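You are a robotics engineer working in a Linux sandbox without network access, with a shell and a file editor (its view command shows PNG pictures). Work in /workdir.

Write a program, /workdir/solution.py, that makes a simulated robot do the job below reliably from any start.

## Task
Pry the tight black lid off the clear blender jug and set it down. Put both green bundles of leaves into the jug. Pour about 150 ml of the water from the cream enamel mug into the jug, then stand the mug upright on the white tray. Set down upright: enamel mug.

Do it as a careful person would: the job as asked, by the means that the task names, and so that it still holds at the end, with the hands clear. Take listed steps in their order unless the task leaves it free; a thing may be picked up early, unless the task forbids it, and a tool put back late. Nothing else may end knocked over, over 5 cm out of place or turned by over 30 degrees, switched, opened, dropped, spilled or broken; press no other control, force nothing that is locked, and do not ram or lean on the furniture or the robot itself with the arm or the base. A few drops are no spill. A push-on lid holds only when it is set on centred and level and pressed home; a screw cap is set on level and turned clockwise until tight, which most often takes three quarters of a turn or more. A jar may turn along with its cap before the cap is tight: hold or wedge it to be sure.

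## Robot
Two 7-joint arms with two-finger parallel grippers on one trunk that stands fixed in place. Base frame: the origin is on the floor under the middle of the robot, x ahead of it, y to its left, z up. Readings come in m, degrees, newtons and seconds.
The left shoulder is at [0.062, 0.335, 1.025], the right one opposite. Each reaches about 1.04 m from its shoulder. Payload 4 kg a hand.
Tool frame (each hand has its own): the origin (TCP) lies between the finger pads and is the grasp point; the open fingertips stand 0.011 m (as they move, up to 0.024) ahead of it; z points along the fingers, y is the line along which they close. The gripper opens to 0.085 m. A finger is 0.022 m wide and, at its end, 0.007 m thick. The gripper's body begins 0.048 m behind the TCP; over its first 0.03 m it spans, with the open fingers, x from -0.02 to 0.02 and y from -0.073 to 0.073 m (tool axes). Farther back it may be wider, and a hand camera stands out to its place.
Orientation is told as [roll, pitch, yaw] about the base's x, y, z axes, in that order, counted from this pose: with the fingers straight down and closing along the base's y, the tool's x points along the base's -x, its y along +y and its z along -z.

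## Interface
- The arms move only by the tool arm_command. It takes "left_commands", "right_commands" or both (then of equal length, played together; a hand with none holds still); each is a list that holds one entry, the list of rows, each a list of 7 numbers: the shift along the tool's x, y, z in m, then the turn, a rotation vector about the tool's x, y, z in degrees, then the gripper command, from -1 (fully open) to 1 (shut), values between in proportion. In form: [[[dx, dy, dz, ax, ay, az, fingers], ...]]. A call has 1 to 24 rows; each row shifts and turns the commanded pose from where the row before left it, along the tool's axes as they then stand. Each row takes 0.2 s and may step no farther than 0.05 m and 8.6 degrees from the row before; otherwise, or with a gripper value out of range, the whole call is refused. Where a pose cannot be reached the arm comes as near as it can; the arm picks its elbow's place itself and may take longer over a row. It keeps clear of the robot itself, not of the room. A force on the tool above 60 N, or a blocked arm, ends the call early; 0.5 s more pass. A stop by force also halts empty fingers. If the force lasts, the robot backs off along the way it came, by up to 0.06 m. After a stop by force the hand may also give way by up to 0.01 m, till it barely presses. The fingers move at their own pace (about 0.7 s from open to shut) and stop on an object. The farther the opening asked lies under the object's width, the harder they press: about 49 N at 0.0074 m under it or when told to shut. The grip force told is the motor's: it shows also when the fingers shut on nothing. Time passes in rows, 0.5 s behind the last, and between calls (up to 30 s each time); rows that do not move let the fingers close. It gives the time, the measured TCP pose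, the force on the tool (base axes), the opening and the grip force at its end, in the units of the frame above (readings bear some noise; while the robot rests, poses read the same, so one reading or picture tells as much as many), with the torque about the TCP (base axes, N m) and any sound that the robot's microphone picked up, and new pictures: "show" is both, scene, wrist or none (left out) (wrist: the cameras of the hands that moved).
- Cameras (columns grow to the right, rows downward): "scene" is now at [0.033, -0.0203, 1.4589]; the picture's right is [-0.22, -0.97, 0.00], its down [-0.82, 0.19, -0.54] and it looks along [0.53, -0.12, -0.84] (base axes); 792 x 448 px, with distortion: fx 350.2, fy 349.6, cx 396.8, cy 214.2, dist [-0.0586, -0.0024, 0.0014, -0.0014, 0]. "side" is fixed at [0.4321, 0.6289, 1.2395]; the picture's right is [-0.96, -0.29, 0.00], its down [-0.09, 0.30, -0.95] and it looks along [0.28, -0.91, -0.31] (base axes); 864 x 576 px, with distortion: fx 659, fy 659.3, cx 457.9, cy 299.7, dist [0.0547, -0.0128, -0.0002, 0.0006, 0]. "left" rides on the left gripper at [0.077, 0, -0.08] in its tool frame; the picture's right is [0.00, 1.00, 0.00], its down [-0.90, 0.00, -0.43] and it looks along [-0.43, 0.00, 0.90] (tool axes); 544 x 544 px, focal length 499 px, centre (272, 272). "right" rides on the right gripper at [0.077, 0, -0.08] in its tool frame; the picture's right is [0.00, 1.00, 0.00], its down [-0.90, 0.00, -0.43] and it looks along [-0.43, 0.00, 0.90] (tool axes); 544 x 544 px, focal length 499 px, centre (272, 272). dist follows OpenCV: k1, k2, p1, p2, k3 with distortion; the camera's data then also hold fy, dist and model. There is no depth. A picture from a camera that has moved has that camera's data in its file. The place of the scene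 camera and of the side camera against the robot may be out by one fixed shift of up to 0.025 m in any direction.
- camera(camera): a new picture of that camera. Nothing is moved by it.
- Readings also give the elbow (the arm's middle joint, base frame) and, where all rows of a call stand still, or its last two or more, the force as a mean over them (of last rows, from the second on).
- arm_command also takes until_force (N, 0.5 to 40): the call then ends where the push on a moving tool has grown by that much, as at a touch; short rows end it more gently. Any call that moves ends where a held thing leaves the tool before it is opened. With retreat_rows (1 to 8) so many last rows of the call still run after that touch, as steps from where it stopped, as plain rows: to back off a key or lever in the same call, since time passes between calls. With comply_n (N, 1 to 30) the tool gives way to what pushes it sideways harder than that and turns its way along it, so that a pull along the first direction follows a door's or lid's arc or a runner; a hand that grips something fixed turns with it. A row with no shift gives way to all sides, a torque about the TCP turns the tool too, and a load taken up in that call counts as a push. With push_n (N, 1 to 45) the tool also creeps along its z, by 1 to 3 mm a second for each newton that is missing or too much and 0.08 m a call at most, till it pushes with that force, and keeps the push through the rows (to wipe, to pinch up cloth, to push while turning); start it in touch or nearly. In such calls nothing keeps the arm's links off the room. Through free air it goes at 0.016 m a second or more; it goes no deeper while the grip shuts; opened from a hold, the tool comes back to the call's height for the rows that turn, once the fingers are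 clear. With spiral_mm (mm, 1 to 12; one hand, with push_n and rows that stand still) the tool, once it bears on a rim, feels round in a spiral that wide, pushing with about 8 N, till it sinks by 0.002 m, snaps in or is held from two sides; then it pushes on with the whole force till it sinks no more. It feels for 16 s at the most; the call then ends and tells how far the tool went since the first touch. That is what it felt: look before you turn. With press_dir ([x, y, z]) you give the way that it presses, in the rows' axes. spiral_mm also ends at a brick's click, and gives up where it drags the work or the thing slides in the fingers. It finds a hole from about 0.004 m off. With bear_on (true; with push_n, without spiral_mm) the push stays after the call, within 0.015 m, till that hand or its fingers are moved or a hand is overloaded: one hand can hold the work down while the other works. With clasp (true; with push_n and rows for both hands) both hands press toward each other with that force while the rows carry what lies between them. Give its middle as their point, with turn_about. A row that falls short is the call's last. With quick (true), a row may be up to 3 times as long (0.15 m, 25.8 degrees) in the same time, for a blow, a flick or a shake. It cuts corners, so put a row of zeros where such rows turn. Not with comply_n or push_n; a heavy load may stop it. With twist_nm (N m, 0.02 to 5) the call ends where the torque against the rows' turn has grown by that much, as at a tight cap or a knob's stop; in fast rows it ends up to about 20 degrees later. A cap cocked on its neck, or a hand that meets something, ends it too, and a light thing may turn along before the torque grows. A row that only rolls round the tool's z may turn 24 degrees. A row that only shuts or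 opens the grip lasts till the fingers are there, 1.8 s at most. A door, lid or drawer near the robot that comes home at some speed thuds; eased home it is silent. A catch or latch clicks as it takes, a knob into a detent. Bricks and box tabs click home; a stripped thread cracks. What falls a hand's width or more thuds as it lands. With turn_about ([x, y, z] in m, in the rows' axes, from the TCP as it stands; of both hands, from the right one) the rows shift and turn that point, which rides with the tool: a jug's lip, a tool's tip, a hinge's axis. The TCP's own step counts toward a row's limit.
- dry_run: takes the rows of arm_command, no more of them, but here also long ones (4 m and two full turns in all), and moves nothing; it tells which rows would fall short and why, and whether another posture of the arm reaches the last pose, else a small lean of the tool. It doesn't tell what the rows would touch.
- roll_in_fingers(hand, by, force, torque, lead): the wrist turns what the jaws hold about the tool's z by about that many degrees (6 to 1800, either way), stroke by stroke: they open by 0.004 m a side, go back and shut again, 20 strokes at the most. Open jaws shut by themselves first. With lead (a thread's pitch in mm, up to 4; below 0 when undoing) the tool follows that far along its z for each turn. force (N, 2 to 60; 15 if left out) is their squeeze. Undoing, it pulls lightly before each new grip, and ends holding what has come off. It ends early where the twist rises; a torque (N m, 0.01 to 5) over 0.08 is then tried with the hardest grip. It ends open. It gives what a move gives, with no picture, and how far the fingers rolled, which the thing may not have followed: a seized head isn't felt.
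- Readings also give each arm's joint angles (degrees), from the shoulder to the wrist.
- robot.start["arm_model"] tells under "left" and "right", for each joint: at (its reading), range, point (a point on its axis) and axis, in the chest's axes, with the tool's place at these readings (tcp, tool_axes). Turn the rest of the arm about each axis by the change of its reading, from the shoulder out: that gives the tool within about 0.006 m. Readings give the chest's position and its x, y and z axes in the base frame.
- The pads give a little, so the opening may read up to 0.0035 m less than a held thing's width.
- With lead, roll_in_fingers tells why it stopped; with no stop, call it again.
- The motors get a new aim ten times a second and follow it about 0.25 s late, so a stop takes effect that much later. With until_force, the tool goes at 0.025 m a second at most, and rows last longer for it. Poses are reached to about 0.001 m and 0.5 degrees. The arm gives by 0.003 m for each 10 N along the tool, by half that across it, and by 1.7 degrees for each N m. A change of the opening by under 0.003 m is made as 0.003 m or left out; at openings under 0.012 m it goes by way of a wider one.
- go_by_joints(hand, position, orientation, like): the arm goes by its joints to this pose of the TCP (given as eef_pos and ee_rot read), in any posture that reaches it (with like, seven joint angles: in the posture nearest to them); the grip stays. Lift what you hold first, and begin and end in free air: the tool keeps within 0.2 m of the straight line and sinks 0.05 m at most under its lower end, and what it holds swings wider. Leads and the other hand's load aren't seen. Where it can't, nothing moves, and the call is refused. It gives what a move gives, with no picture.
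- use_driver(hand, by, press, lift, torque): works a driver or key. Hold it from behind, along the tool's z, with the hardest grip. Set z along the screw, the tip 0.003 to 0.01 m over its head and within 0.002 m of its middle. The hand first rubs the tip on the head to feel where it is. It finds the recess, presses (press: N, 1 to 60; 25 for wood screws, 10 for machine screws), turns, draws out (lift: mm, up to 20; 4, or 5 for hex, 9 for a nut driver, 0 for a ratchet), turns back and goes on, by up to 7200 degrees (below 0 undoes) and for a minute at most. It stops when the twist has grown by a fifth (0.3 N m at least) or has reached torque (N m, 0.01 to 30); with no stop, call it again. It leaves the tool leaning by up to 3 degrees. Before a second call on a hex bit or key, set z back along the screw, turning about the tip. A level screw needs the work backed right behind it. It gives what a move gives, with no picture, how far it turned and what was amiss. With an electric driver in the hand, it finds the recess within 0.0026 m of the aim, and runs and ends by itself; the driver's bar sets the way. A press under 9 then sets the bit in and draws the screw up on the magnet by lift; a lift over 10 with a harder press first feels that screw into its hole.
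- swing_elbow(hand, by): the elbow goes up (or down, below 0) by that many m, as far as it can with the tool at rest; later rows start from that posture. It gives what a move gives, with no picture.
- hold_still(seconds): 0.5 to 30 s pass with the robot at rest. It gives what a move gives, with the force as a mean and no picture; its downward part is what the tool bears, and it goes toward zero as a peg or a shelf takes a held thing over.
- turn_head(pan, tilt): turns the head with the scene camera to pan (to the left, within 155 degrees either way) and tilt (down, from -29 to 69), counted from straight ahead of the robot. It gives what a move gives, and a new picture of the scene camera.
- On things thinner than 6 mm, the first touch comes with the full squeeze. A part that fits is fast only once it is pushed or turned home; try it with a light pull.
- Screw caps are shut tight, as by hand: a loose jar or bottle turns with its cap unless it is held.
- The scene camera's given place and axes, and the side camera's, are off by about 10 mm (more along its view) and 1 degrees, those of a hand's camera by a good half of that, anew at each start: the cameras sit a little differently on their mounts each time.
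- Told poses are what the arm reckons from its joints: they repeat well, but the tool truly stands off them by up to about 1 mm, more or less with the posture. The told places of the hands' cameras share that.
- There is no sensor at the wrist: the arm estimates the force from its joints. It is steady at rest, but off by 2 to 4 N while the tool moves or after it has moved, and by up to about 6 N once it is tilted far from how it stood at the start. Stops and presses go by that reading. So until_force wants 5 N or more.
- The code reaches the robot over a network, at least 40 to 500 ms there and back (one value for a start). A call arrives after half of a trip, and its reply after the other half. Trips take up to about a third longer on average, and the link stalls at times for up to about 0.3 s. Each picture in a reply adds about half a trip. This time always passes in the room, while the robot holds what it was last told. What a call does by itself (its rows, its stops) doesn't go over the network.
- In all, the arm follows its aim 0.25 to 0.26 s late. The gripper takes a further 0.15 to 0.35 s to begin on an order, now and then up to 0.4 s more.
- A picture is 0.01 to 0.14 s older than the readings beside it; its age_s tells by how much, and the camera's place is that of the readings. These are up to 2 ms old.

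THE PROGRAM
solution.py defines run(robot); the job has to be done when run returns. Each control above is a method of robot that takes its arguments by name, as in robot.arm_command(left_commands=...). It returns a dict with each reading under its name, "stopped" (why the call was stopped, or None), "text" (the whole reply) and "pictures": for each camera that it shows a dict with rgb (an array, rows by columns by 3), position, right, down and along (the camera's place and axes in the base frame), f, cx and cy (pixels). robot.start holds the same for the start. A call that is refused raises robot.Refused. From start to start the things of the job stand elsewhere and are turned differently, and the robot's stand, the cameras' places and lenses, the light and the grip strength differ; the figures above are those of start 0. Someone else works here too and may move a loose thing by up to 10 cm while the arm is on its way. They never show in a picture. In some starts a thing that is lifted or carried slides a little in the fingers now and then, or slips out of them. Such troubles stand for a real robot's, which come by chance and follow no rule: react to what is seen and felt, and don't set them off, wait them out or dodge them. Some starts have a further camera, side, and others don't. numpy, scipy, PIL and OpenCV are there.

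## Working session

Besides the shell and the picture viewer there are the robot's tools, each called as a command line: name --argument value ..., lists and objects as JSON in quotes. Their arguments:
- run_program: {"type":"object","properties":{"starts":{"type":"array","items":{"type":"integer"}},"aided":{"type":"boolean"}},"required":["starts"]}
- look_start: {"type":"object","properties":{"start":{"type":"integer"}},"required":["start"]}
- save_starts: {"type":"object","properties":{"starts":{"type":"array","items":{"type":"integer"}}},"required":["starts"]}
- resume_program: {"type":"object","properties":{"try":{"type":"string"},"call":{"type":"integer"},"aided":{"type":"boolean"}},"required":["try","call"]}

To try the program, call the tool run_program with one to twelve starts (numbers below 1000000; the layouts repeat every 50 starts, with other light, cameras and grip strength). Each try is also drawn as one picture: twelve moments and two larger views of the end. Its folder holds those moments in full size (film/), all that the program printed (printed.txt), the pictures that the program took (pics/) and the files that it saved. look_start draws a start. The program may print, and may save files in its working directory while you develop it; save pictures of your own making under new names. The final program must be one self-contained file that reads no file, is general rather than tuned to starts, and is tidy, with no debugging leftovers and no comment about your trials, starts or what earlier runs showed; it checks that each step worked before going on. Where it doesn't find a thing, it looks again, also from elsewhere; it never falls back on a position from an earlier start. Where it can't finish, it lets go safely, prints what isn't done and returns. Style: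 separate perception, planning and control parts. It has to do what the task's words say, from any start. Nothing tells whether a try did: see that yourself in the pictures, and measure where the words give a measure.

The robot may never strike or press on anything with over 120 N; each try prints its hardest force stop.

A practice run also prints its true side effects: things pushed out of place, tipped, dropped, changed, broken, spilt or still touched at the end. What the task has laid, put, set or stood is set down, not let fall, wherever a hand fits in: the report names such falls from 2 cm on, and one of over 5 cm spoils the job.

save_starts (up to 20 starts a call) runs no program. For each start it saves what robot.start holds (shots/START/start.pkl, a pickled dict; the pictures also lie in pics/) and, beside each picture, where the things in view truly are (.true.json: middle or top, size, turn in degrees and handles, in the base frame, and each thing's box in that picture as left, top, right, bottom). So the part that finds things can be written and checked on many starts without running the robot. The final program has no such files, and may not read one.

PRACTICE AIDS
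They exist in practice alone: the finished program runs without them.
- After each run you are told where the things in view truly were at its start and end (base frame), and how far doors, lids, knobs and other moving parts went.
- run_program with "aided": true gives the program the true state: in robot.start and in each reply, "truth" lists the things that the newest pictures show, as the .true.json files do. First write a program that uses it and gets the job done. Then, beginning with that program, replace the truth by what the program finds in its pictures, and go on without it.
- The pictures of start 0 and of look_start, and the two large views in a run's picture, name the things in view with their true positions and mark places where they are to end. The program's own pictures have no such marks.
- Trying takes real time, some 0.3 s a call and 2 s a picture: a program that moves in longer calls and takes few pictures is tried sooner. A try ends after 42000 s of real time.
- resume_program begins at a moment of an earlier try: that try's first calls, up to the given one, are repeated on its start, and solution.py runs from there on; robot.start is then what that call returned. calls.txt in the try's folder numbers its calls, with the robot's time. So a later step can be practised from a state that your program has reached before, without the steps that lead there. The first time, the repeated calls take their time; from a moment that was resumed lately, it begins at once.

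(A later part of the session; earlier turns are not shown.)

```bash
cd /workdir; sed -n 271,501p src/h_job.py
```

```text
        self.link.wait(0.5)
        hand.draw_back()

    def bundle_lies_about(self):
        with suppress(Missing):
            self.locate_bundles()
            return True
        return False

    def load_bundle(self):
        world = self.world
        if not self.watcher:
            self.watch_jug(self.right)
        self.locate_bundles()
        self.bring_jug()
        hand = self.bundle_hand(world) or self.left
        self.watch_jug(self.other(hand))
        before = len(world.low_leaves)
        self.take_bundle(hand)
        self.insert_bundle(hand)
        self.watch = None
        self.watch_jug(self.right)
        if len(world.low_leaves) < before + 400 and (not self.loaded or self.bundle_lies_about()):
            raise Failed("the bundle is not in the jug")
        self.loaded += 1

    # ---- the water ----

    def mug_plans(self, world, others=()):
        """Plans for taking the mug in a way that lets it be poured from and stood on the tray."""
        arm, fingers = self.left.arm, hand_balls(FULL_OPENING)
        solids = world.solids("mug", "bundles") + BODY + list(others)
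        for plan in itertools.islice(search(arm, self.left.joints, mug_grips(world.mug), fingers,
                                            solids + handle_solids(MUG, world.mug)), 12):
            held, start = np.linalg.inv(plan.keys[1]) @ world.mug, shifted(plan.keys[1], 0.02 * UP)
            balls = np.vstack([fingers, carried(MUG_BALLS, held)])
            pour = first(search(arm, plan.last, pour_options(world, start, held, 80), balls, solids, True))
            placing = pour and first(search(arm, pour.last, self.mug_placings(world, pour.keys[-1], held),
                                            balls, solids, True))
            if placing:
                yield replace(plan, cost=plan.cost + pour.cost + placing.cost / 2)

    def mug_placings(self, world, start, held):
        return placing_options(start, held, mug_places(world, self.home)[::2], (0, 30, -30, 60, -60, 90))

    def take_mug(self):
        def planner(others):
            return sorted(itertools.islice(self.mug_plans(world, others), 6), key=lambda plan: plan.cost)

        hand, world = self.left, self.world
        hand.set_opening(FULL_OPENING)
        hover, grip = self.make_way(hand, planner, "the mug").keys
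        hand.way_out = hover
        hand.settle(hover)
        foot, clarity = find_rim(hand.view(), MUG, world.mug[:3, 3], (0.03, 0.03))
        offset = self.confirm("mug", foot if clarity > 0.3 else None, world.mug[:3, 3])
        hand.move(shifted(hover, offset))
        hand.feel_way(shifted(grip, offset))
        hand.shut_on("mug", shifted(world.mug, offset), 0.078, press=0.007)
        hand.way_out, world.mug = None, None
        hand.move(shifted(hand.aim, 0.02 * UP), step=0.005)

    def measure_water(self):
        """How much is in the held mug, once it has come to rest; also notes how the mug now sits."""
        hand = self.left
        for _ in range(3):
            self.link.wait(2.0)
            mug, amount, clear = read_held_mug(hand.view(), hand.pose @ hand.held)
            if clear:
                hand.held = np.linalg.inv(hand.pose) @ mug
                return amount
        raise Failed("the water's level does not show")

    def confirm_jug_under_mug(self, came_from):
        """Check that the jug is still there; if the mug hides it, take the mug back a little for that."""
        try:
            self.confirm_watched_jug()
        except Failed:
            over = self.left.aim
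            self.left.move(densify(np.array([over, came_from]), 0.02, 4)[:11][-1], step=0.015, turn_step=3)
            self.confirm_watched_jug()
            self.left.move(over, step=0.015, turn_step=3)
            self.link.wait(1.0)

    def tip_mug(self, pour, amount, tilt):
        """Tip the mug, wait and right it. Tipped too slowly, the water would creep down its wall."""
        hand, brim = self.left, max(tilt_keeping(amount) - 8, 4)
        if MUG.height - np.linalg.inv(hand.held)[2, 3] < 0.01:
            raise Failed("the mug has slid too far in the fingers")
        try:
            hand.move(*map(pour.tool_pose, [*np.arange(0, brim, 4), *np.arange(brim, tilt, 2.0), tilt]))
            self.link.wait(2.5)
        finally:
            hand.move(*map(pour.tool_pose, np.linspace(tilt_of(hand.pose @ hand.held), 0, 16)))

    def pour_down_to(self, to_keep):
        """Pour in rounds, reading the level in the mug after each; returns what is left in it."""
        hand, lag = self.left, POUR_LAG
        options = pour_options(self.world, hand.aim, hand.held, tilt_keeping(to_keep) + lag + 2)
        plan = self.reach(hand, options, "pour", from_here=True)
        hand.move(*plan.keys[1:3], step=0.015, turn_step=3)
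        amount = self.measure_water()
        for reserve in (0.5 * WATER_TOLERANCE, 0, 0):
            pour, tilt = replace(plan.detail, held=hand.held), tilt_keeping(to_keep + reserve) + lag
            self.confirm_jug_under_mug(plan.keys[1])
            self.tip_mug(pour, amount, tilt)
            amount = self.measure_water()
            if amount < to_keep + WATER_TOLERANCE:
                return amount
            reached = min(tilt, tilt_of(pour.tool_pose(tilt) @ hand.held))
            lag = np.clip(reached - tilt_keeping(amount), 0, 2 * POUR_LAG)
        raise Failed("too little water ran out")

    def pour_water(self):
        self.watch_jug(self.right)
        self.locate_mug()
        self.bring_jug()
        self.watch_jug(self.right)
        self.take_mug()
        amount = self.measure_water()
        self.water_at_start = self.water_at_start or amount
        to_keep = max(self.water_at_start - WATER_ML, 0)
        if amount > to_keep + WATER_TOLERANCE:
            amount = self.pour_down_to(to_keep)
        print(f"Poured about {self.water_at_start - amount:.0f} ml.")

    def tray_has_moved(self):
        """Look at the tray with the free hand, and take over its place if that is a new one."""
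        middle = self.world.tray[:3, 3]
        with suppress(NoWay):
            tray = self.sight_tray(self.look(self.right, middle, (0.55, 0.62, 0.48), (45, 55, 38), 45), middle)
            if tray is not None and distance_2d(tray[:3, 3], middle) > 0.015:
                self.world.tray = tray
                return True
        return False

    def mug_is_on_tray(self):
        self.locate_mug()
        return self.world.inside_tray(self.world.mug[:3, 3]) > MUG.foot_r

    def stand_mug(self):
        hand, world = self.left, self.world
        if hand.load != "mug":
            self.locate_tray()
            if self.mug_is_on_tray():
                return
            self.take_mug()
        for _ in range(2):
            plan = self.reach(hand, self.mug_placings(world, hand.aim, hand.held), "the tray", from_here=True)
            hand.move(*plan.keys[1:3], step=0.015, turn_step=3)
            if not self.tray_has_moved():
                break
        hand.set_down(plan.keys[3])
        world.mug, hand.way_out = world.settled(hand.pose @ hand.held), backed_off(hand.pose, 0.07)
        hand.let_go(FULL_OPENING)
        if not self.mug_is_on_tray():
            raise Failed("the mug is not on the tray")

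    # ---- when something goes wrong ----

    def put_back(self, hand):
        """Set what the hand holds down where it was taken from, or on the spot if it hangs low."""
        hand.draw_back()
        over, thing = shifted(hand.origin, 0.05 * UP), (hand.aim @ hand.held)[:3, 3]
        if hand.load == "bundle":
            self.reach(hand, [Option([over])], "where it took the bundle")
        elif thing[2] < CARRY_Z - 0.02:
            return hand.lower_to_touch(thing[2] - self.world.on_surface(thing)[2])
        else:
            level = max(over[2, 3], hand.aim[2, 3])
            hand.move(*(make_pose(at_height(pose[:3, 3], level), pose[:3, :3]) for pose in (hand.aim, over)),
                      over, step=0.015, turn_step=3)
        hand.lower_to_touch(0.05)

    def empty_hand(self, hand):
        """Leave the hand empty and clear of things, and note where its load has got to."""
        world = self.world
        if hand.load in ("bundle", "mug", "lid") and hand.grips_something:
            with suppress(Slipped):
                self.put_back(hand)
        if hand.load in ("bundle", "mug", "lid"):
            pose = world.settled(hand.pose @ hand.held)
            if hand.load == "bundle":
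                world.bundles = [shifted(pose, BUNDLE_R * UP), *world.bundles]
            else:
                setattr(world, hand.load, pose)
            if hand.way_out is None and hand.pose[2, 3] < 1.02:
                hand.way_out = backed_off(hand.pose, 0.07)
        if hand.load or hand.grips_something:
            hand.let_go(hand.gap + (0.012 if hand.load == "bundle" else 0.022))
        hand.draw_back()

    def recover(self):
        self.watch = None
        self.link.wait(0.5)
        for hand in (self.right, self.left):
            for _ in range(2):
                with suppress(Failed):
                    self.empty_hand(hand)
                    break

    def attempt(self, step, tries=6):
        self.setbacks = []
        for _ in range(tries):
            try:
                step()
                return True
            except Exception as trouble:
                print(f"{step.__name__}: {trouble}")
                self.setbacks += [self.left.bound_for, self.right.bound_for]
                self.recover()
        return False

    def clear_hands(self):
        for hand in (self.left, self.right):
            self.park(hand)


def run(robot):
    job = Job(robot)
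    steps = [("find the things", job.survey),
             ("pry the lid off", job.pry_lid),
             ("set the lid down", job.set_lid_down),
             ("put the first bundle in", job.load_bundle),
             ("put the second bundle in", job.load_bundle),
             ("pour the water", job.pour_water),
             ("stand the mug on the tray", job.stand_mug)]
    undone = [name for name, _ in itertools.dropwhile(lambda step: job.attempt(step[1]), steps)]
    undone += [name for name, step in (("put the jug back in its place", job.return_jug),
                                       ("take the hands clear", job.clear_hands)) if not job.attempt(step)]
    print("Not done: " + "; ".join(undone) if undone else "All done.")
```

```bash
cd /workdir; cat src/c_perc.py
```

```text
# ======================================================================================
# Perception
# ======================================================================================

class View:
    """A picture with its camera; mount_error corrects the camera's told pose."""

    def __init__(self, picture, mount_error=np.eye(4)):
        self.rgb = cv2.GaussianBlur(np.asarray(picture["rgb"], np.float32), (0, 0), 0.7) + 6
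        self.light = np.log(self.rgb.mean(axis=2))
        red, green, blue = np.log(np.moveaxis(self.rgb, 2, 0))
        self.yellow = (red + green) / 2 - blue
        self.leaf = np.clip(np.minimum(green - blue - 0.3, 2 * (green - red + 0.06)) / 0.15, 0, 1)
        self.wood = np.clip(np.minimum(red - blue - 0.6, 2 * (red - green - 0.08)) / 0.15, 0, 1)
        axes = np.column_stack([picture["right"], picture["down"], picture["along"]])
        self.pose = make_pose(picture["position"], Rotation.from_matrix(axes).as_matrix()) @ mount_error
        self.eye = self.pose[:3, 3]
        self.focal = np.array([picture["f"], picture.get("fy", picture["f"])])
        self.centre = np.array([picture["cx"], picture["cy"]]) - 0.5
        self.radial = np.array(picture.get("dist", [0.0, 0.0])[:2])

    def project(self, points):
        local = (points - self.eye) @ self.pose[:3, :3]
        flat = local[..., :2] / np.maximum(local[..., 2:], 1e-3)
        if self.radial.any():
            square = np.minimum(flat[..., :1] ** 2 + flat[..., 1:] ** 2, 2.2)
            flat = flat * (1 + square * (self.radial[0] + square * self.radial[1]))
        return self.centre + self.focal * flat

    def sample(self, image, points):
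        """The image's values where the points show; NaN outside the picture."""
        pixels = np.clip(self.project(points), -9, 9999).astype(np.float32)
        count = pixels.size // 2
        rows = np.resize(pixels, (count // 1024 + 1, 1024, 2))
        values = cv2.remap(image, rows, None, cv2.INTER_LINEAR, borderValue=np.nan)
        return values.ravel()[:count].reshape(pixels.shape[:-1])

    def contrast(self, brighter, darker, softness=0.2, image=None):
        """From -1 to 1 for each pair of points: how clearly the first is the brighter."""
        image = self.light if image is None else image
        step = self.sample(image, brighter) - self.sample(image, darker)
        return np.nan_to_num(step / (np.abs(step) + softness))


def grid(*axes):
    return np.stack(np.meshgrid(*axes, indexing="ij"), -1).reshape(-1, len(axes))


def ticks(middle, span, pitch):
    return middle + pitch * np.arange(-round(span / pitch), round(span / pitch) + 1)


def scores_of(score, trials):
    return np.concatenate([score(trials[index:index + 4000]) for index in range(0, len(trials), 4000)])


def best_of(score, trials):
    """The row of trials that scores highest, and its score."""
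    scores = scores_of(score, trials)
    return trials[np.argmax(scores)], float(scores.max())


def peaks(score, trials, apart, count):
    """The best rows of trials that lie well apart, each with its score."""
    scores = scores_of(score, trials)
    for _ in range(count):
        if len(trials):
            best = trials[np.argmax(scores)]
            yield best, float(scores.max())
            others = np.linalg.norm(trials - best, axis=1) > apart
            trials, scores = trials[others], scores[others]


def climb(score, guess, pitches, rounds=4):
    """Refine a guess on ever finer grids."""
    value = 0.0
    for pitch in np.outer(0.5 ** np.arange(rounds), pitches):
        guess, value = best_of(score, grid(*[ticks(g, 3 * p, p) for g, p in zip(guess, pitch)]))
    return guess, value


def home_in(score, guess, spans, rounds=14, count=500):
    """Refine a guess of many values by drawing trials ever closer about the best ones."""
    random, spread = np.random.default_rng(0), np.diag(np.square(spans))
    for _ in range(rounds):
        trials = random.multivariate_normal(guess, spread, count)
        best = trials[np.argsort(score(trials))[-count // 10:]]
        guess, spread = best.mean(axis=0), (best - guess).T @ (best - guess) / len(best)
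    return guess, float(score(guess[None])[0])


def circle(radius, z, angles):
    angles = np.radians(angles)
    return np.stack(np.broadcast_arrays(radius * np.cos(angles), radius * np.sin(angles), z), -1)


def laid_out(points, places):
    """Points of a thing at each of the places, given as rows (x, y) or (x, y, yaw)."""
    yaw = np.radians(places[:, 2:]) if places.shape[1] > 2 else 0.0
    x = places[:, :1] + np.cos(yaw) * points[:, 0] - np.sin(yaw) * points[:, 1]
    y = places[:, 1:2] + np.sin(yaw) * points[:, 0] + np.cos(yaw) * points[:, 1]
    return np.stack([x, y, np.broadcast_to(points[:, 2], x.shape)], -1)


def edge_score(view, brighter, darker, softness=0.2, image=None):
    """A score for places of a thing that shows these pairs of brighter and darker points."""
    return lambda places: view.contrast(laid_out(brighter, places), laid_out(darker, places),
                                        softness, image).mean(axis=-1)


def seen_from(view, score):
    """The score for round things, whose points are given with x away from the camera."""
    def turned(places):
        away = places - view.eye[:2]
        return score(np.column_stack([places, np.degrees(np.arctan2(away[:, 1], away[:, 0]))]))

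    return turned


def outline(half, heights, spread):
    """Points round a rectangle that has been grown by spread; the corners are left out."""
    long, short = np.linspace(-0.85, 0.85, 9) * half[0], np.linspace(-0.8, 0.8, 6) * half[1]
    sides = [grid(long, [-half[1] - spread, half[1] + spread], heights),
             grid([-half[0] - spread, half[0] + spread], short, heights)]
    return np.vstack(sides)


def around(near, span, pitch):
    return grid(ticks(near[0], span[0], pitch), ticks(near[1], span[1], pitch))


def fingertip_marks(picture):
    """Innermost column and top row of the two finger pads, seen dark against the floor."""
    gray = cv2.GaussianBlur(np.asarray(picture["rgb"], np.float32).mean(axis=2), (0, 0), 1.0)
    height, width = gray.shape
    floor = np.median(gray[height * 5 // 8:height * 7 // 8, width * 3 // 8:width * 5 // 8])
    dark = cv2.morphologyEx(np.uint8(gray < 0.5 * floor), cv2.MORPH_OPEN, np.ones((5, 5), np.uint8))
    dark[:height * 9 // 16] = 0
    labels = cv2.connectedComponents(dark)[1]
    marks = []
    for inward, half in ((1, labels[:, :width // 2]), (-1, labels[:, width // 2:])):
        low = half[-40:][half[-40:] > 0]
        if len(low) < 500:
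            return None
        rows, columns = np.nonzero(labels == np.bincount(low).argmax())
        inner = np.sort(inward * columns)[-12:].mean() * inward
        marks += [inner + 0.5 * inward, np.sort(rows[np.abs(columns - inner) < 35])[:5].mean() - 0.5]
    return np.array(marks)


def fit_mount_error(shots):
    """How the hand's camera sits off its told pose, from (picture, tool pose, gap) shots.

    The corners of the pads give the shift; the pads' long edges add the tilt."""
    shots = [(View(picture), tool, gap, fingertip_marks(picture)) for picture, tool, gap in shots]
    shots = [shot for shot in shots if shot[3] is not None]
    edges = []

    def as_pose(values):
        return make_pose(values[:3], Rotation.from_rotvec(values[3:], degrees=True).as_matrix())

    def pixels(view, tool, values, points):
        seen_as = view.pose @ np.linalg.inv(view.pose @ as_pose(values)) @ tool
        return view.project(transform(seen_as, np.array(points)))

    def misses(values):
        errors = [values / [0.004, 0.004, 0.006, 0.6, 0.6, 0.6]]
        for view, tool, gap, marks in shots:
            corners = [(x, side * gap / 2, fingertip_reach(gap) + z)
                       for side in (-1, 1) for x, z in PAD_CORNERS]
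            errors.append((pixels(view, tool, values, corners)[range(4), [0, 1, 0, 1]] - marks) / 1.0)
        for view, tool, ends, found in edges:
            a, b = pixels(view, tool, values, ends)
            along = unit(b - a)
            errors.append((found - a) @ [along[1], -along[0]] / 0.6)
        return np.concatenate(errors)

    def fit(values):
        return least_squares(misses, values, x_scale=[0.004] * 3 + [0.6] * 3, loss="soft_l1").x

    values = fit(np.zeros(6))
    for (view, tool, gap, _), side in itertools.product(shots, (-1, 1)):
        ends = [(PAD_EDGE_X, side * gap / 2, fingertip_reach(gap) - back) for back in (0.006, 0.034)]
        gray, found = view.rgb.mean(axis=2), []
        for column, row in np.linspace(*pixels(view, tool, values, ends), 24).round().astype(int):
            if 0 <= row < gray.shape[0] and 8 <= column < gray.shape[1] - 8:
                rise = np.clip(-side * np.diff(gray[row, column - 8:column + 9]), 0, None) ** 2
                found.append((column - 7.5 + rise @ np.arange(16) / (rise.sum() + 1e-6), row))
        edges.append((view, tool, ends, np.reshape(found, (-1, 2))))
    return as_pose(fit(values))


ALL_ROUND = np.arange(0, 360, 7.5)
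CLEAR_LID = 0.37               # glints and the corners of pale things stay below this


def find_counter_front(view):
    """x of the dark counter's front edge, from that edge and the pale wall behind it."""
    def points(spread):
        along = np.arange(-0.45, 0.45, 0.02)
        return np.vstack([grid([-spread], along, [COUNTER_Z]),
                          grid([COUNTER_DEPTH], along, [COUNTER_Z + spread])])

    trials = grid(np.arange(0.35, 0.75, 0.002), [0.0])
    return best_of(edge_score(view, points(0.005), points(-0.005), 0.4), trials)[0][0]


def find_oven_side(view, front, near, span):
    """y of the black oven's side, from its foot and its rear edge against the wall."""
    def points(spread):
        return np.vstack([grid([OVEN_BACK], [spread], np.arange(0.80, 1.12, 0.005)),
                          grid(np.arange(OVEN_FRONT + 0.02, OVEN_BACK - 0.05, 0.01), [spread], [COUNTER_Z])])

    shadows = np.minimum(view.light, np.percentile(view.light, 2) + 1.0)
    edges = [edge_score(view, points(0.005), points(-inside), 0.4, shadows) for inside in (0.005, 0.03)]
    trials = grid([front], ticks(near, span, 0.002))
    return best_of(lambda places: np.minimum(edges[0](places), edges[1](places)), trials)[0][1]


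def find_rectangle(view, image, half, heights, near, span, yaws):
    """(x, y, yaw) of a rectangle that is bright in the image, and how clearly it shows."""
    def score(spread):
        return edge_score(view, outline(half, heights, -spread), outline(half, heights, spread), 0.4, image)

    trials = grid(ticks(near[0], span[0], 0.016), ticks(near[1], span[1], 0.016), yaws)
    guess, _ = best_of(score(0.014), trials)
    guess, _ = climb(score(0.007), guess, [0.005, 0.005, 2], 2)
    return climb(score(0.003), guess, [0.002, 0.002, 0.6], 2)


def find_tray(view, near, span, yaws=np.arange(-90, 90, 6)):
    image = np.minimum(view.light + view.leaf, np.percentile(view.light, 70))
    return find_rectangle(view, image, TRAY_HALF, [TRAY_RIM_Z], near, span, yaws)


def find_box(view, near, span):
    return find_rectangle(view, view.wood, BOX_HALF, [COUNTER_Z, BOX_TOP_Z], near, span, [-6, 0, 6])


def spot_mug(view, near, span):
    """Roughly where the pale mug stands against the dark counter, and how clearly."""
    def points(spread):
        radius = MUG.rim_r + spread
        return np.vstack([grid([0], [-radius, radius], np.linspace(0.02, 0.08, 5)),
                          circle(radius, MUG.height + spread, np.arange(-60, 61, 20)),
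                          circle(radius, -spread, np.arange(120, 241, 20))]) + COUNTER_Z * UP

    return best_of(seen_from(view, edge_score(view, points(-0.007), points(0.007), 0.4)),
                   around(near, span, 0.005))


def rim_marks(vessel, spread):
    """Points on a vessel's pale rim and, in step with them, points inside and outside it."""
    middle, inner, outer = (circle(vessel.rim_r + offset, vessel.height, ALL_ROUND)
                            for offset in (-vessel.wall / 2, -vessel.wall - spread, spread))
    return np.vstack([middle, middle]), np.vstack([inner, outer])


def find_rim(view, vessel, near, span):
    """The foot of a vessel that stands near a point, by its rim, and how clearly that shows.

    Stretch by stretch, the rim is either brighter or yellower than what lies beside it."""
    def score(spread):
        def stretches(places):
            rim, beside = (laid_out(marks + near[2] * UP, places) for marks in rim_marks(vessel, spread))
            cues = np.array([view.contrast(rim, beside, 0.11, image) for image in (view.light, view.yellow)])
            return cues.reshape(2, len(places), 16, -1).mean(axis=3).max(axis=0).mean(axis=1)

        return stretches

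    guess, _ = best_of(score(0.003), around(near, span, 0.002))
    guess, clarity = climb(score(0.0015), guess, [0.001, 0.001])
    return at_height(guess, near[2]), clarity


def find_lid(view, near, span):
    """The middle of the lid's underside, by its pale knob, and how clearly that shows.

    The knob has to be brighter than the lid on every side and sharply round, the lid evenly dark."""
    angles, far_side, top_z = ALL_ROUND[::3], np.arange(-96, 97, 6), near[2] + LID_HEIGHT
    rings = [circle(0.012, top_z - 0.003, angles),
             circle(0.03, top_z - 0.01 + 0.01 * np.cos(np.radians(angles)), angles),
             circle(0.047, top_z - 0.02 + 0.005 * np.cos(np.radians(angles)), angles)]

    def rim(spread, count=len(far_side)):
        def weakest(places):
            inside, outside = (laid_out(circle(KNOB_TOP_R + offset, top_z, far_side), places)
                               for offset in (-spread, spread))
            return np.sort(view.contrast(inside, outside, 0.3), axis=-1)[:, :count].mean(axis=-1)

        return weakest

    def blob(places):
        knob, inner, outer = (laid_out(ring, places) for ring in rings)
        weakest = np.sort(view.contrast(knob, inner, 0.3), axis=-1)[:, :5].mean(axis=-1)
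        uneven = np.abs(view.contrast(inner, outer, 0.5)).mean(axis=-1)
        return np.minimum(weakest, rim(0.005)(places)) - uneven

    def refined(guess, likeness):
        for spread in (0.004, 0.0015):
            guess, _ = climb(seen_from(view, rim(spread)), guess, [spread / 2] * 2, 3)
        return at_height(guess, near[2]), (likeness + 2 * seen_from(view, rim(0.0015, 11))(guess[None])[0]) / 3

    return max((refined(*peak) for peak in peaks(seen_from(view, blob), around(near, span, 0.004), 0.025, 4)),
               key=lambda sighting: sighting[1])


def find_handle(vessel, sightings):
    """The azimuth of a pale handle, from (view, foot) pairs, and its lead over any other."""
    azimuths, total = np.arange(360.0), 0
    for (view, foot), bar in itertools.product(sightings, vessel.bars[1:]):
        line = laid_out(np.linspace(*bar, 10)[1:-1] + foot[2] * UP, grid([foot[0]], [foot[1]], azimuths))
        across = np.cross(unit(line[:, -1:] - line[:, :1]), unit(line - view.eye))
        sides = [np.mean([view.contrast(line + inner * side, line + outer * side)
                          for inner, outer in ((0, 1.5), (0.6, 1.4))], axis=0)
                 for side in (vessel.bar_r * unit(across), -vessel.bar_r * unit(across))]
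        total += (np.clip(np.minimum(*sides), 0, 1) * np.linalg.norm(across, axis=-1)).mean(axis=1)
    total = ndimage.gaussian_filter1d(total, 1.5, mode="wrap")
    best = azimuths[np.argmax(total)]
    return wrap(best), total.max() - total[np.abs(wrap(azimuths - best)) > 15].max()


def find_bundles(view, near, span, jug, pitch=0.003):
    """(x, y, yaw) of each bundle that lies near a point and at its height, outside the jug."""
    xs, ys, z = ticks(near[0], span[0], pitch), ticks(near[1], span[1], pitch), near[2]
    spots = grid(xs, ys, [z]).reshape(len(xs), len(ys), 3)
    green = np.nan_to_num(view.sample(view.leaf, spots)) > 0.5
    for height in np.linspace(0.03, JUG.height + 0.03, 7):
        offsets = np.cross(jug[:3, 3] + height * UP - view.eye, unit(spots - view.eye))
        green &= np.linalg.norm(offsets, axis=-1) > JUG.rim_r
    core = spots[ndimage.distance_transform_edt(green) * pitch > 0.012]
    along = np.linspace(-0.05, 0.05, 7)

    def points(spread):
        end = BUNDLE_LENGTH / 2 + spread
        return np.vstack([grid(along, [-BUNDLE_R - spread, BUNDLE_R + spread], [z]),
                          grid([-end, end], [-0.006, 0, 0.006], [z])])

    def score(places):
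        edges = sum(edge_score(view, points(-spread), points(spread), 0.5, view.leaf)(places)
                    for spread in (0.003, 0.006, 0.01)) / 2
        return edges * np.nan_to_num(view.sample(view.leaf, laid_out(grid(along, [0], [z]), places))).mean(-1)

    found = []
    while len(core) * pitch ** 2 > 0.0006 and len(found) < 2:
        yaws, places = np.arange(-90, 90, 8), core[::1 + len(core) // 600, :2]
        trials = np.column_stack([np.repeat(places, len(yaws), axis=0), np.tile(yaws, len(places))])
        place, clarity = climb(score, best_of(score, trials)[0], [0.002, 0.002, 2], 2)
        if clarity < 0.3:
            break
        found.append(place)
        ends = laid_out(grid([-0.06, 0.06], [0], [z]), place[None])[0]
        core = core[Rod(*ends, BUNDLE_R + 0.008).distance(core) > 0]
    return found


def bundle_lies_at(view, pose):
    """Whether it is green all along where a bundle should lie, as far as that is in the picture."""
    green = view.sample(view.leaf, transform(pose, grid(np.linspace(-0.05, 0.05, 11), [-0.01, 0, 0.01], [0])))
    green = green[np.isfinite(green)]
    return len(green) >= 9 and green.mean() > 0.92


def find_leaves(views, jug):
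    """Points in the jug's upper half and over it where there may be leaves, in the jug's frame.

    All views but the first, from above, count only over the wall. Slivers are reflections."""
    across = ticks(0, 0.06, 0.004)
    points = grid(across, across, ticks(JUG.height, 0.08, 0.004))
    green = [view.sample(view.leaf, transform(jug, points)) > 0.5 for view in views]
    filled = (green[0] & (np.all(green, axis=0) | (points[:, 2] < LONE_BUNDLE_TOP))
              & (np.hypot(points[:, 0], points[:, 1]) < JUG.rim_r))
    ball = np.linalg.norm(np.indices((7, 7, 7)) - 3, axis=0) < 3.1
    return points[ndimage.binary_opening(filled.reshape(len(across), len(across), -1), ball).ravel()]


def support(view, lines, contrasts):
    """Evidence for lines: by how much their contrasts exceed a blank's, over their length in the picture."""
    lengths = np.linalg.norm(np.gradient(view.project(lines) / view.focal, axis=-2), axis=-1)
    return ((contrasts - 0.2) * (contrasts != 0) * lengths).sum(axis=-1)


def read_held_mug(view, expected):
    """The held mug's pose, the millilitres in it, and whether its lip and the water's edge show clearly.

    The rounded lip is brighter than the mug's inside, and stands out stretch by stretch from the
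    background; the water is bluish. A trial is the lip's shift, the mug's swing between the fingers,
    its lean aside and the water's level."""
    bead, top = MUG.wall / 2, transform(expected, MUG.height * UP[None])[0]
    across, ahead = view.pose[:3, 0], unit(np.cross(UP, view.pose[:3, 0]))
    blueness = np.log(view.rgb[..., 2] / view.rgb[..., 0])
    far_side = circle(1, 0, azimuth_of(top - view.eye) + np.arange(-135, 136, 3))
    ring, axes = circle(MUG.rim_r - bead, -bead, np.arange(0, 360, 5)), expected[:3, :3]
    outward = unit(np.cross(top + ring @ axes.T - view.eye, np.cross(UP, ring) @ axes.T))

    def turned(trials):
        return Rotation.from_rotvec(trials[:, 3:5] @ [across, ahead], degrees=True).as_matrix() @ axes

    def lip(spread, trials):
        lines = top + trials[:, None, :3] + ring @ np.swapaxes(turned(trials), 1, 2)
        outer, inner = (view.contrast(lines + (bead - spread) * side, lines + (bead + spread) * side, 0.1)
                        for side in (outward, -outward))
        stretches = outer.reshape(len(trials), 12, -1)
        outer = (stretches * np.sign(stretches.sum(axis=2, keepdims=True))).reshape(inner.shape)
        return support(view, lines, (outer + inner) / 2)

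    def water(spread, trials):
        middles = top + trials[:, :3] - (MUG.height - trials[:, 5:]) * turned(trials)[:, :, 2]
        lines = middles[:, None] + MUG_BORE * far_side
        return support(view, lines, view.contrast(lines - spread * far_side, lines + spread * far_side,
                                                  0.04, blueness))

    def both(spread, trials):
        return lip(spread, trials) + water(spread, trials) - 0.008 * np.abs(trials[:, 3:5]).sum(axis=1)

    def rough(swing):
        slides = grid(ticks(0, 0.0045, 0.0015), ticks(-0.03 * np.radians(swing), 0.012, 0.0015),
                      ticks(-0.008, 0.016, 0.002), [swing], [0], [0])
        slides[:, :3] = slides[:, :3] @ [across, ahead, UP]
        shift = best_of(partial(lip, 0.0014), slides)[0][:3]
        guess, _ = best_of(partial(water, 0.0012), grid(*shift[:, None], ticks(swing, 4, 1), ticks(0, 4, 1),
                                                        np.arange(0, MUG.height - 0.01, 0.0015)))
        return home_in(partial(both, 0.0008), guess, [0.0008] * 3 + [1, 0.5, 0.001])

    start, _ = max(map(rough, ticks(0, 18, 6)), key=lambda fit: fit[1])
    best = home_in(partial(both, 0.0004), start, [0.0003] * 3 + [0.4, 0.2, 0.0004])[0][None]
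    mug = make_pose(top + best[0, :3] - MUG.height * turned(best)[0, :, 2], turned(best)[0])
    return (mug, 1e6 * np.pi * MUG_BORE ** 2 * (best[0, 5] - MUG_FLOOR),
            lip(0.0004, best)[0] > 0.25 and water(0.0004, best)[0] > 0.06)
```

```bash
cd /workdir; cat src/g_base.py
```

```text
class Workspace:
    """The two hands and the world's model: going places and finding things."""

    def __init__(self, robot):
        self.link = Link(robot)
        self.left, self.right = Hand(self.link, "left"), Hand(self.link, "right")
        self.world = World()
        self.random = np.random.default_rng(0)
        self.setbacks = []             # where the hands had gone when the present step failed
        self.watch = None              # a hand with its camera on the jug, its pose and what it saw

    # ---- going places ----

    def other(self, hand):
        return self.left if hand is self.right else self.right

    def other_arm(self, hand):
        other = self.other(hand)
        return other.arm.solids(other.joints, other.gap)

    def balls(self, hand):
        """The hand as it is, with what it holds."""
        load = {"lid": LID_BALLS, "mug": MUG_BALLS, "bundle": BUNDLE_BALLS}.get(hand.load)
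        return np.vstack([hand_balls(hand.gap)] + ([] if load is None else [carried(load, hand.held)]))

    def untried_first(self, plans):
        """The plans, with those put last that begin like one that led to a setback."""
        put_last = []
        for plan in plans:
            gaps = [separation(plan.keys[0], pose) for pose in self.setbacks]
            if any(distance < 0.03 and angle < 12 for distance, angle in gaps):
                put_last.append(plan)
            else:
                yield plan
        yield from put_last

    def travel(self, hand, plans, what):
        """Go through free air to the start of the first plan that has a way there."""
        hand.draw_back()
        solids = self.world.solids() + BODY + self.other_arm(hand)
        for plan in itertools.islice(self.untried_first(plans), 6):
            route = find_route(hand.arm, hand.joints, plan.first, self.balls(hand), solids, self.random)
            if route:
                hand.go_by_joints(route, plan.keys[0])
                return plan
        raise NoWay(f"the {hand.side} arm has no way to {what}")

    def make_way(self, hand, planner, what, from_here=False):
        """Choose a plan and, unless it starts from here, go to its start.

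        The planner is given the other arm's solids. If none of its plans will do, that arm makes room."""
        while True:
            with suppress(NoWay):
                plans = iter(planner(self.other_arm(hand)))
                plan = first(plans) if from_here else self.travel(hand, plans, what)
                if plan:
                    return plan
            if self.other(hand).load or not self.park(self.other(hand)):
                raise NoWay(f"the {hand.side} arm has no way to {what}")

    def reach(self, hand, options, what, without=(), from_here=False):
        def planner(others):
            return search(hand.arm, hand.joints, options, self.balls(hand),
                          self.world.solids(*without) + BODY + others, from_here)

        return self.make_way(hand, planner, what, from_here)

    def park(self, hand):
        """Take the hand out to its side, where its camera sees only the floor; whether it moved."""
        side = 1 if hand is self.left else -1
        pose = make_pose([0.24, 0.9 * side, 1.08], tool_axes(72 * side, 45))
        away = separation(hand.pose, pose)[0] > 0.02
        if away:
            self.travel(hand, search(hand.arm, hand.joints, [Option([pose])], self.balls(hand), BODY), "rest")
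        return away

    def stand_aside(self, hand):
        """Take a free hand that is near the jug back to in front of its shoulder."""
        side = 1 if hand is self.left else -1
        if not hand.load and distance_2d(hand.pose[:3, 3], self.world.jug[:3, 3]) < 0.35:
            self.reach(hand, [Option([make_pose([0.42, y * side, 1.12], tool_axes(azimuth * side, 50))], -y)
                              for y in (0.25, 0.4) for azimuth in (-45, -15, 15)], "a place to wait")

    def calibrate(self, hand):
        self.park(hand)
        shots = []
        for opening in (0.025, 0.06, FULL_OPENING):
            hand.set_opening(opening)
            shots.append((hand.picture(), hand.pose, hand.gap))
        hand.mount_error = fit_mount_error(shots)

    # ---- finding things ----

    def look(self, hand, target, distances, dips, azimuth=None):
        hand.draw_back()
        if not hand.load and hand.opening < FULL_OPENING:
            hand.set_opening(FULL_OPENING)
        self.reach(hand, look_options(target, distances, dips, azimuth), "a place to look from")
        return hand.view()

    def overview(self, pan=-5):
        """The head's view of the whole counter, with free hands out of the way."""
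        for hand in (self.left, self.right):
            if not hand.load:
                self.park(hand)
        return View(self.link.call("turn_head", pan=pan, tilt=42)["pictures"]["scene"])

    def locate(self, name, near, spot, inspect):
        """Inspect the place where a thing should be; failing that, spot it anew from the head."""
        for pan, dips in ((-5, (85, 75, 65, 55)), (8, (70, 60, 80, 50)), (-18, (55, 45, 65))):
            for fresh in ([False, True] if near is not None else [True]):
                near = spot(self.overview(pan)) if fresh else near
                with suppress(NoWay):
                    found = None if near is None else inspect(near, dips)
                    if found is not None:
                        return found
            near = None
        raise Missing(f"the {name} was not found")

    @property
    def counter(self):
        """The middle of the counter's free part, and its half size."""
        return (self.world.front + 0.22, self.world.oven_side + 0.55), (0.21, 0.58)

    def with_handle(self, hand, vessel, view, foot, known):
        """A vessel's pose; known is its last one, if any.

        One that is new or has moved is looked at from more sides until its handle is clear."""
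        sightings = [(view, foot)]
        yaw, lead = find_handle(vessel, sightings)
        if known is not None and distance_2d(foot, known[:3, 3]) < 0.012:
            last = azimuth_of(known[:3, 0])
            return standing_pose(foot, yaw if lead > 0.35 and abs(wrap(yaw - last)) < 25 else last)
        for azimuth in (0, -45, 45):
            if lead < 0.35:
                middle = foot + 0.7 * vessel.height * UP
                sightings.append((self.look(hand, middle, (0.36, 0.42), (50, 60), azimuth), foot))
                yaw, lead = find_handle(vessel, sightings)
        if lead > 0.2:
            return standing_pose(foot, yaw)
        return None if known is None else make_pose(foot, known[:3, :3])

    def locate_room(self):
        """The counter, the oven and the wooden box, and roughly where all the rest is."""
        world, view = self.world, self.overview()
        world.front = find_counter_front(view)
        oven_side = find_oven_side(view, world.front, -0.55, 0.25)
        world.oven_side = oven_side + 0.05
        middle, half = self.counter
        tray, _ = find_tray(view, middle, half)
        box, _ = find_box(view, (middle[0], 0.4), (0.15, 0.3))
        world.mug = make_pose(at_height(spot_mug(view, middle, half)[0], COUNTER_Z))
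        world.jug = make_pose(at_height(self.spot_jug(view), COUNTER_Z))
        world.tray = standing_pose(at_height(tray, TRAY_FLOOR_Z), tray[2])
        world.bundles = self.sight_bundles(view, middle, half)

        corner = np.array([world.front + 0.25, world.oven_side + 0.2, COUNTER_Z])
        world.front = find_counter_front(self.look(self.right, corner, (0.58, 0.64), (55, 60), -15))
        rear_edge = np.array([world.front + OVEN_BACK, oven_side, 0.96])
        view = self.look(self.right, rear_edge, (0.6, 0.66), (25, 30), -25)
        world.oven_side = find_oven_side(view, world.front, oven_side, 0.08)
        view = self.look(self.left, at_height(box, BOX_TOP_Z), (0.45, 0.5), (70, 60, 50))
        box, _ = find_box(view, box, (0.06, 0.06))
        world.box = standing_pose(at_height(box, COUNTER_Z), box[2])

    def sight_tray(self, view, near):
        place, clarity = find_tray(view, near, (0.12, 0.12))
        return standing_pose(at_height(place, TRAY_FLOOR_Z), place[2]) if clarity > 0.3 else None

    def locate_tray(self):
        def inspect(near, dips):
            view = self.look(self.left, at_height(near, COUNTER_Z), (0.52, 0.58, 0.46), np.array(dips) - 10)
            return self.sight_tray(view, near)

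        self.world.tray = self.locate("tray", self.world.tray[:3, 3],
                                      lambda view: find_tray(view, *self.counter)[0], inspect)

    def spot_jug(self, view):
        middle, half = self.counter
        if self.world.lid_on:
            return find_lid(view, at_height(middle, COUNTER_Z + JUG.height), half)[0]
        return find_rim(view, JUG, at_height(middle, COUNTER_Z), half)[0]

    def sight_jug(self, view, near, span, faint=False):
        """The jug's foot if it shows in this view, else None. Where it is expected, faintly will do."""
        if self.world.lid_on:
            place, clarity = find_lid(view, near + JUG.height * UP, (span, span))
            return self.world.on_surface(place) if clarity > (0.24 if faint else CLEAR_LID) else None
        place, clarity = find_rim(view, JUG, near, (span, span))
        return self.world.on_surface(place) if clarity > (0.18 if faint else 0.28) else None

    def locate_jug(self):
        """Find the jug from above; returns the view that shows it."""
        world, known = self.world, self.world.jug if self.world.surveyed else None

        def inspect(near, dips):
            near = world.on_surface(near)
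            world.jug = make_pose(near, world.jug[:3, :3])
            view = self.look(self.right, near + (JUG.height + 0.015) * UP, (0.27, 0.23, 0.32), dips)
            foot = self.sight_jug(view, near, 0.12)
            if foot is None:
                return None
            world.jug = make_pose(foot, world.jug[:3, :3])
            pose = self.with_handle(self.right, JUG, view, foot, known)
            return None if pose is None else (pose, view)

        world.jug, view = self.locate("jug", world.jug[:3, 3], self.spot_jug, inspect)
        world.surveyed = True
        return view

    @property
    def watcher(self):
        """The hand that still has its camera on the open jug, if any."""
        if self.watch and separation(self.watch[0].pose, self.watch[1])[0] < 0.005:
            return self.watch[0]
        return None

    def look_at_mouth(self, hand, azimuths):
        """A slanting view that shows the open jug where it should be, and its foot in that view."""
        near = self.world.jug[:3, 3]
        for azimuth in azimuths:
            view = self.look(hand, near + JUG.height * UP, (0.36, 0.42, 0.3), (45, 55, 65), azimuth)
            foot = self.sight_jug(view, near, 0.03, faint=not self.world.bundles)
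            if foot is not None and distance_2d(foot, near) < 0.012:
                return view, foot
        raise Failed("the open jug does not show from the side")

    def watch_jug(self, hand):
        """Find the open jug and the leaves in it, and leave this hand's camera on it."""
        if self.watcher is hand:
            return
        self.stand_aside(self.left)
        views = [self.locate_jug()]
        if hand is self.left:
            self.stand_aside(self.right)
        elif not self.world.bundles:
            views.append(self.look_at_mouth(hand, (-45, -15))[0])
        view, foot = self.look_at_mouth(hand, (45, 15, 75) if hand is self.right else (-45, -15, -75))
        self.world.leaves = find_leaves([*views, view], self.world.jug)
        self.watch = hand, hand.pose, foot

    def locate_lid(self):
        """Find the loose lid, on the jug's rim or lower down."""
        world = self.world

        def inspect(near, dips):
            for level in (world.seated_lid[:3, 3], world.on_surface(near)):
                view = self.look(self.right, level + LID_HEIGHT * UP, (0.32, 0.27, 0.38), dips)
                place, clarity = find_lid(view, level, (0.06, 0.06) if level[2] > 0.9 else (0.16, 0.16))
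                if clarity > CLEAR_LID:
                    return make_pose(place if level[2] > 0.9 else world.on_surface(place))
            return None

        def spot(view):
            return find_lid(view, at_height(self.counter[0], COUNTER_Z), self.counter[1])[0]

        world.lid = self.locate("lid", world.lid[:3, 3], spot, inspect)

    def locate_mug(self):
        world, known = self.world, self.world.mug if self.world.surveyed else None

        def inspect(near, dips):
            near = world.on_surface(near)
            world.mug = make_pose(near, world.mug[:3, :3])
            view = self.look(self.left, near + MUG.height * UP, (0.26, 0.22, 0.32), dips)
            foot, clarity = find_rim(view, MUG, near, (0.12, 0.12))
            return self.with_handle(self.left, MUG, view, foot, known) if clarity > 0.45 else None

        world.mug = self.locate("mug", world.mug[:3, 3], lambda view: spot_mug(view, *self.counter)[0], inspect)

    def sight_bundles(self, view, near, half):
        """The poses of the bundles that lie about; what shows through the jug doesn't count."""
        height = self.world.on_surface(near)[2] + BUNDLE_R
        places = find_bundles(view, at_height(near, height), half, self.world.jug)
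        return [standing_pose(self.world.on_surface(place) + BUNDLE_R * UP, place[2]) for place in places]

    def nearest_hand(self, point):
        return self.left if point[1] > -0.12 else self.right

    def inspect_bundles(self, near, dips=(85, 75, 65, 55)):
        """The bundles about a point, the nearest first, from a look that has those in its middle."""
        for _ in range(2):
            view = self.look(self.nearest_hand(near), near, (0.3, 0.26, 0.36), dips)
            found = sorted(self.sight_bundles(view, near, (0.2, 0.2)), key=lambda pose: distance_2d(pose[:3, 3], near))
            if not found or distance_2d(middle_of(found), near) < 0.05:
                break
            near = middle_of(found)
        return found

    def sweep_for_bundles(self):
        """Look all along the counter, from both sides."""
        world = self.world
        for y, azimuth in itertools.product(world.jug[1, 3] + np.array([0, 0.3, -0.2, 0.6]), (-45, 45)):
            spot = np.array([world.front + 0.25, max(y, world.oven_side + 0.15), COUNTER_Z])
            with suppress(NoWay):
                view = self.look(self.nearest_hand(spot), spot, (0.5, 0.56), (70, 60, 50), azimuth)
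                found = self.sight_bundles(view, spot, (0.25, 0.3))
                if found:
                    return self.inspect_bundles(middle_of(found)) or found
        raise Missing("no bundle was found")

    def locate_bundles(self):
        """Look where the bundles should be, then from the head, then all along the counter."""
        known = self.world.bundles
        try:
            found = self.locate("bundle", middle_of(known),
                                lambda view: middle_of(self.sight_bundles(view, *self.counter)),
                                lambda near, dips: self.inspect_bundles(near, dips) or None)
        except Missing:
            found = self.sweep_for_bundles()
        place = found[0][:3, 3]
        if len(found) < len(known) and distance_2d(known[-1][:3, 3], place) > 0.12:
            with suppress(NoWay):
                found += [pose for pose in self.inspect_bundles(known[-1][:3, 3])
                          if distance_2d(pose[:3, 3], place) > 0.04][:1]
        self.world.bundles = found
```

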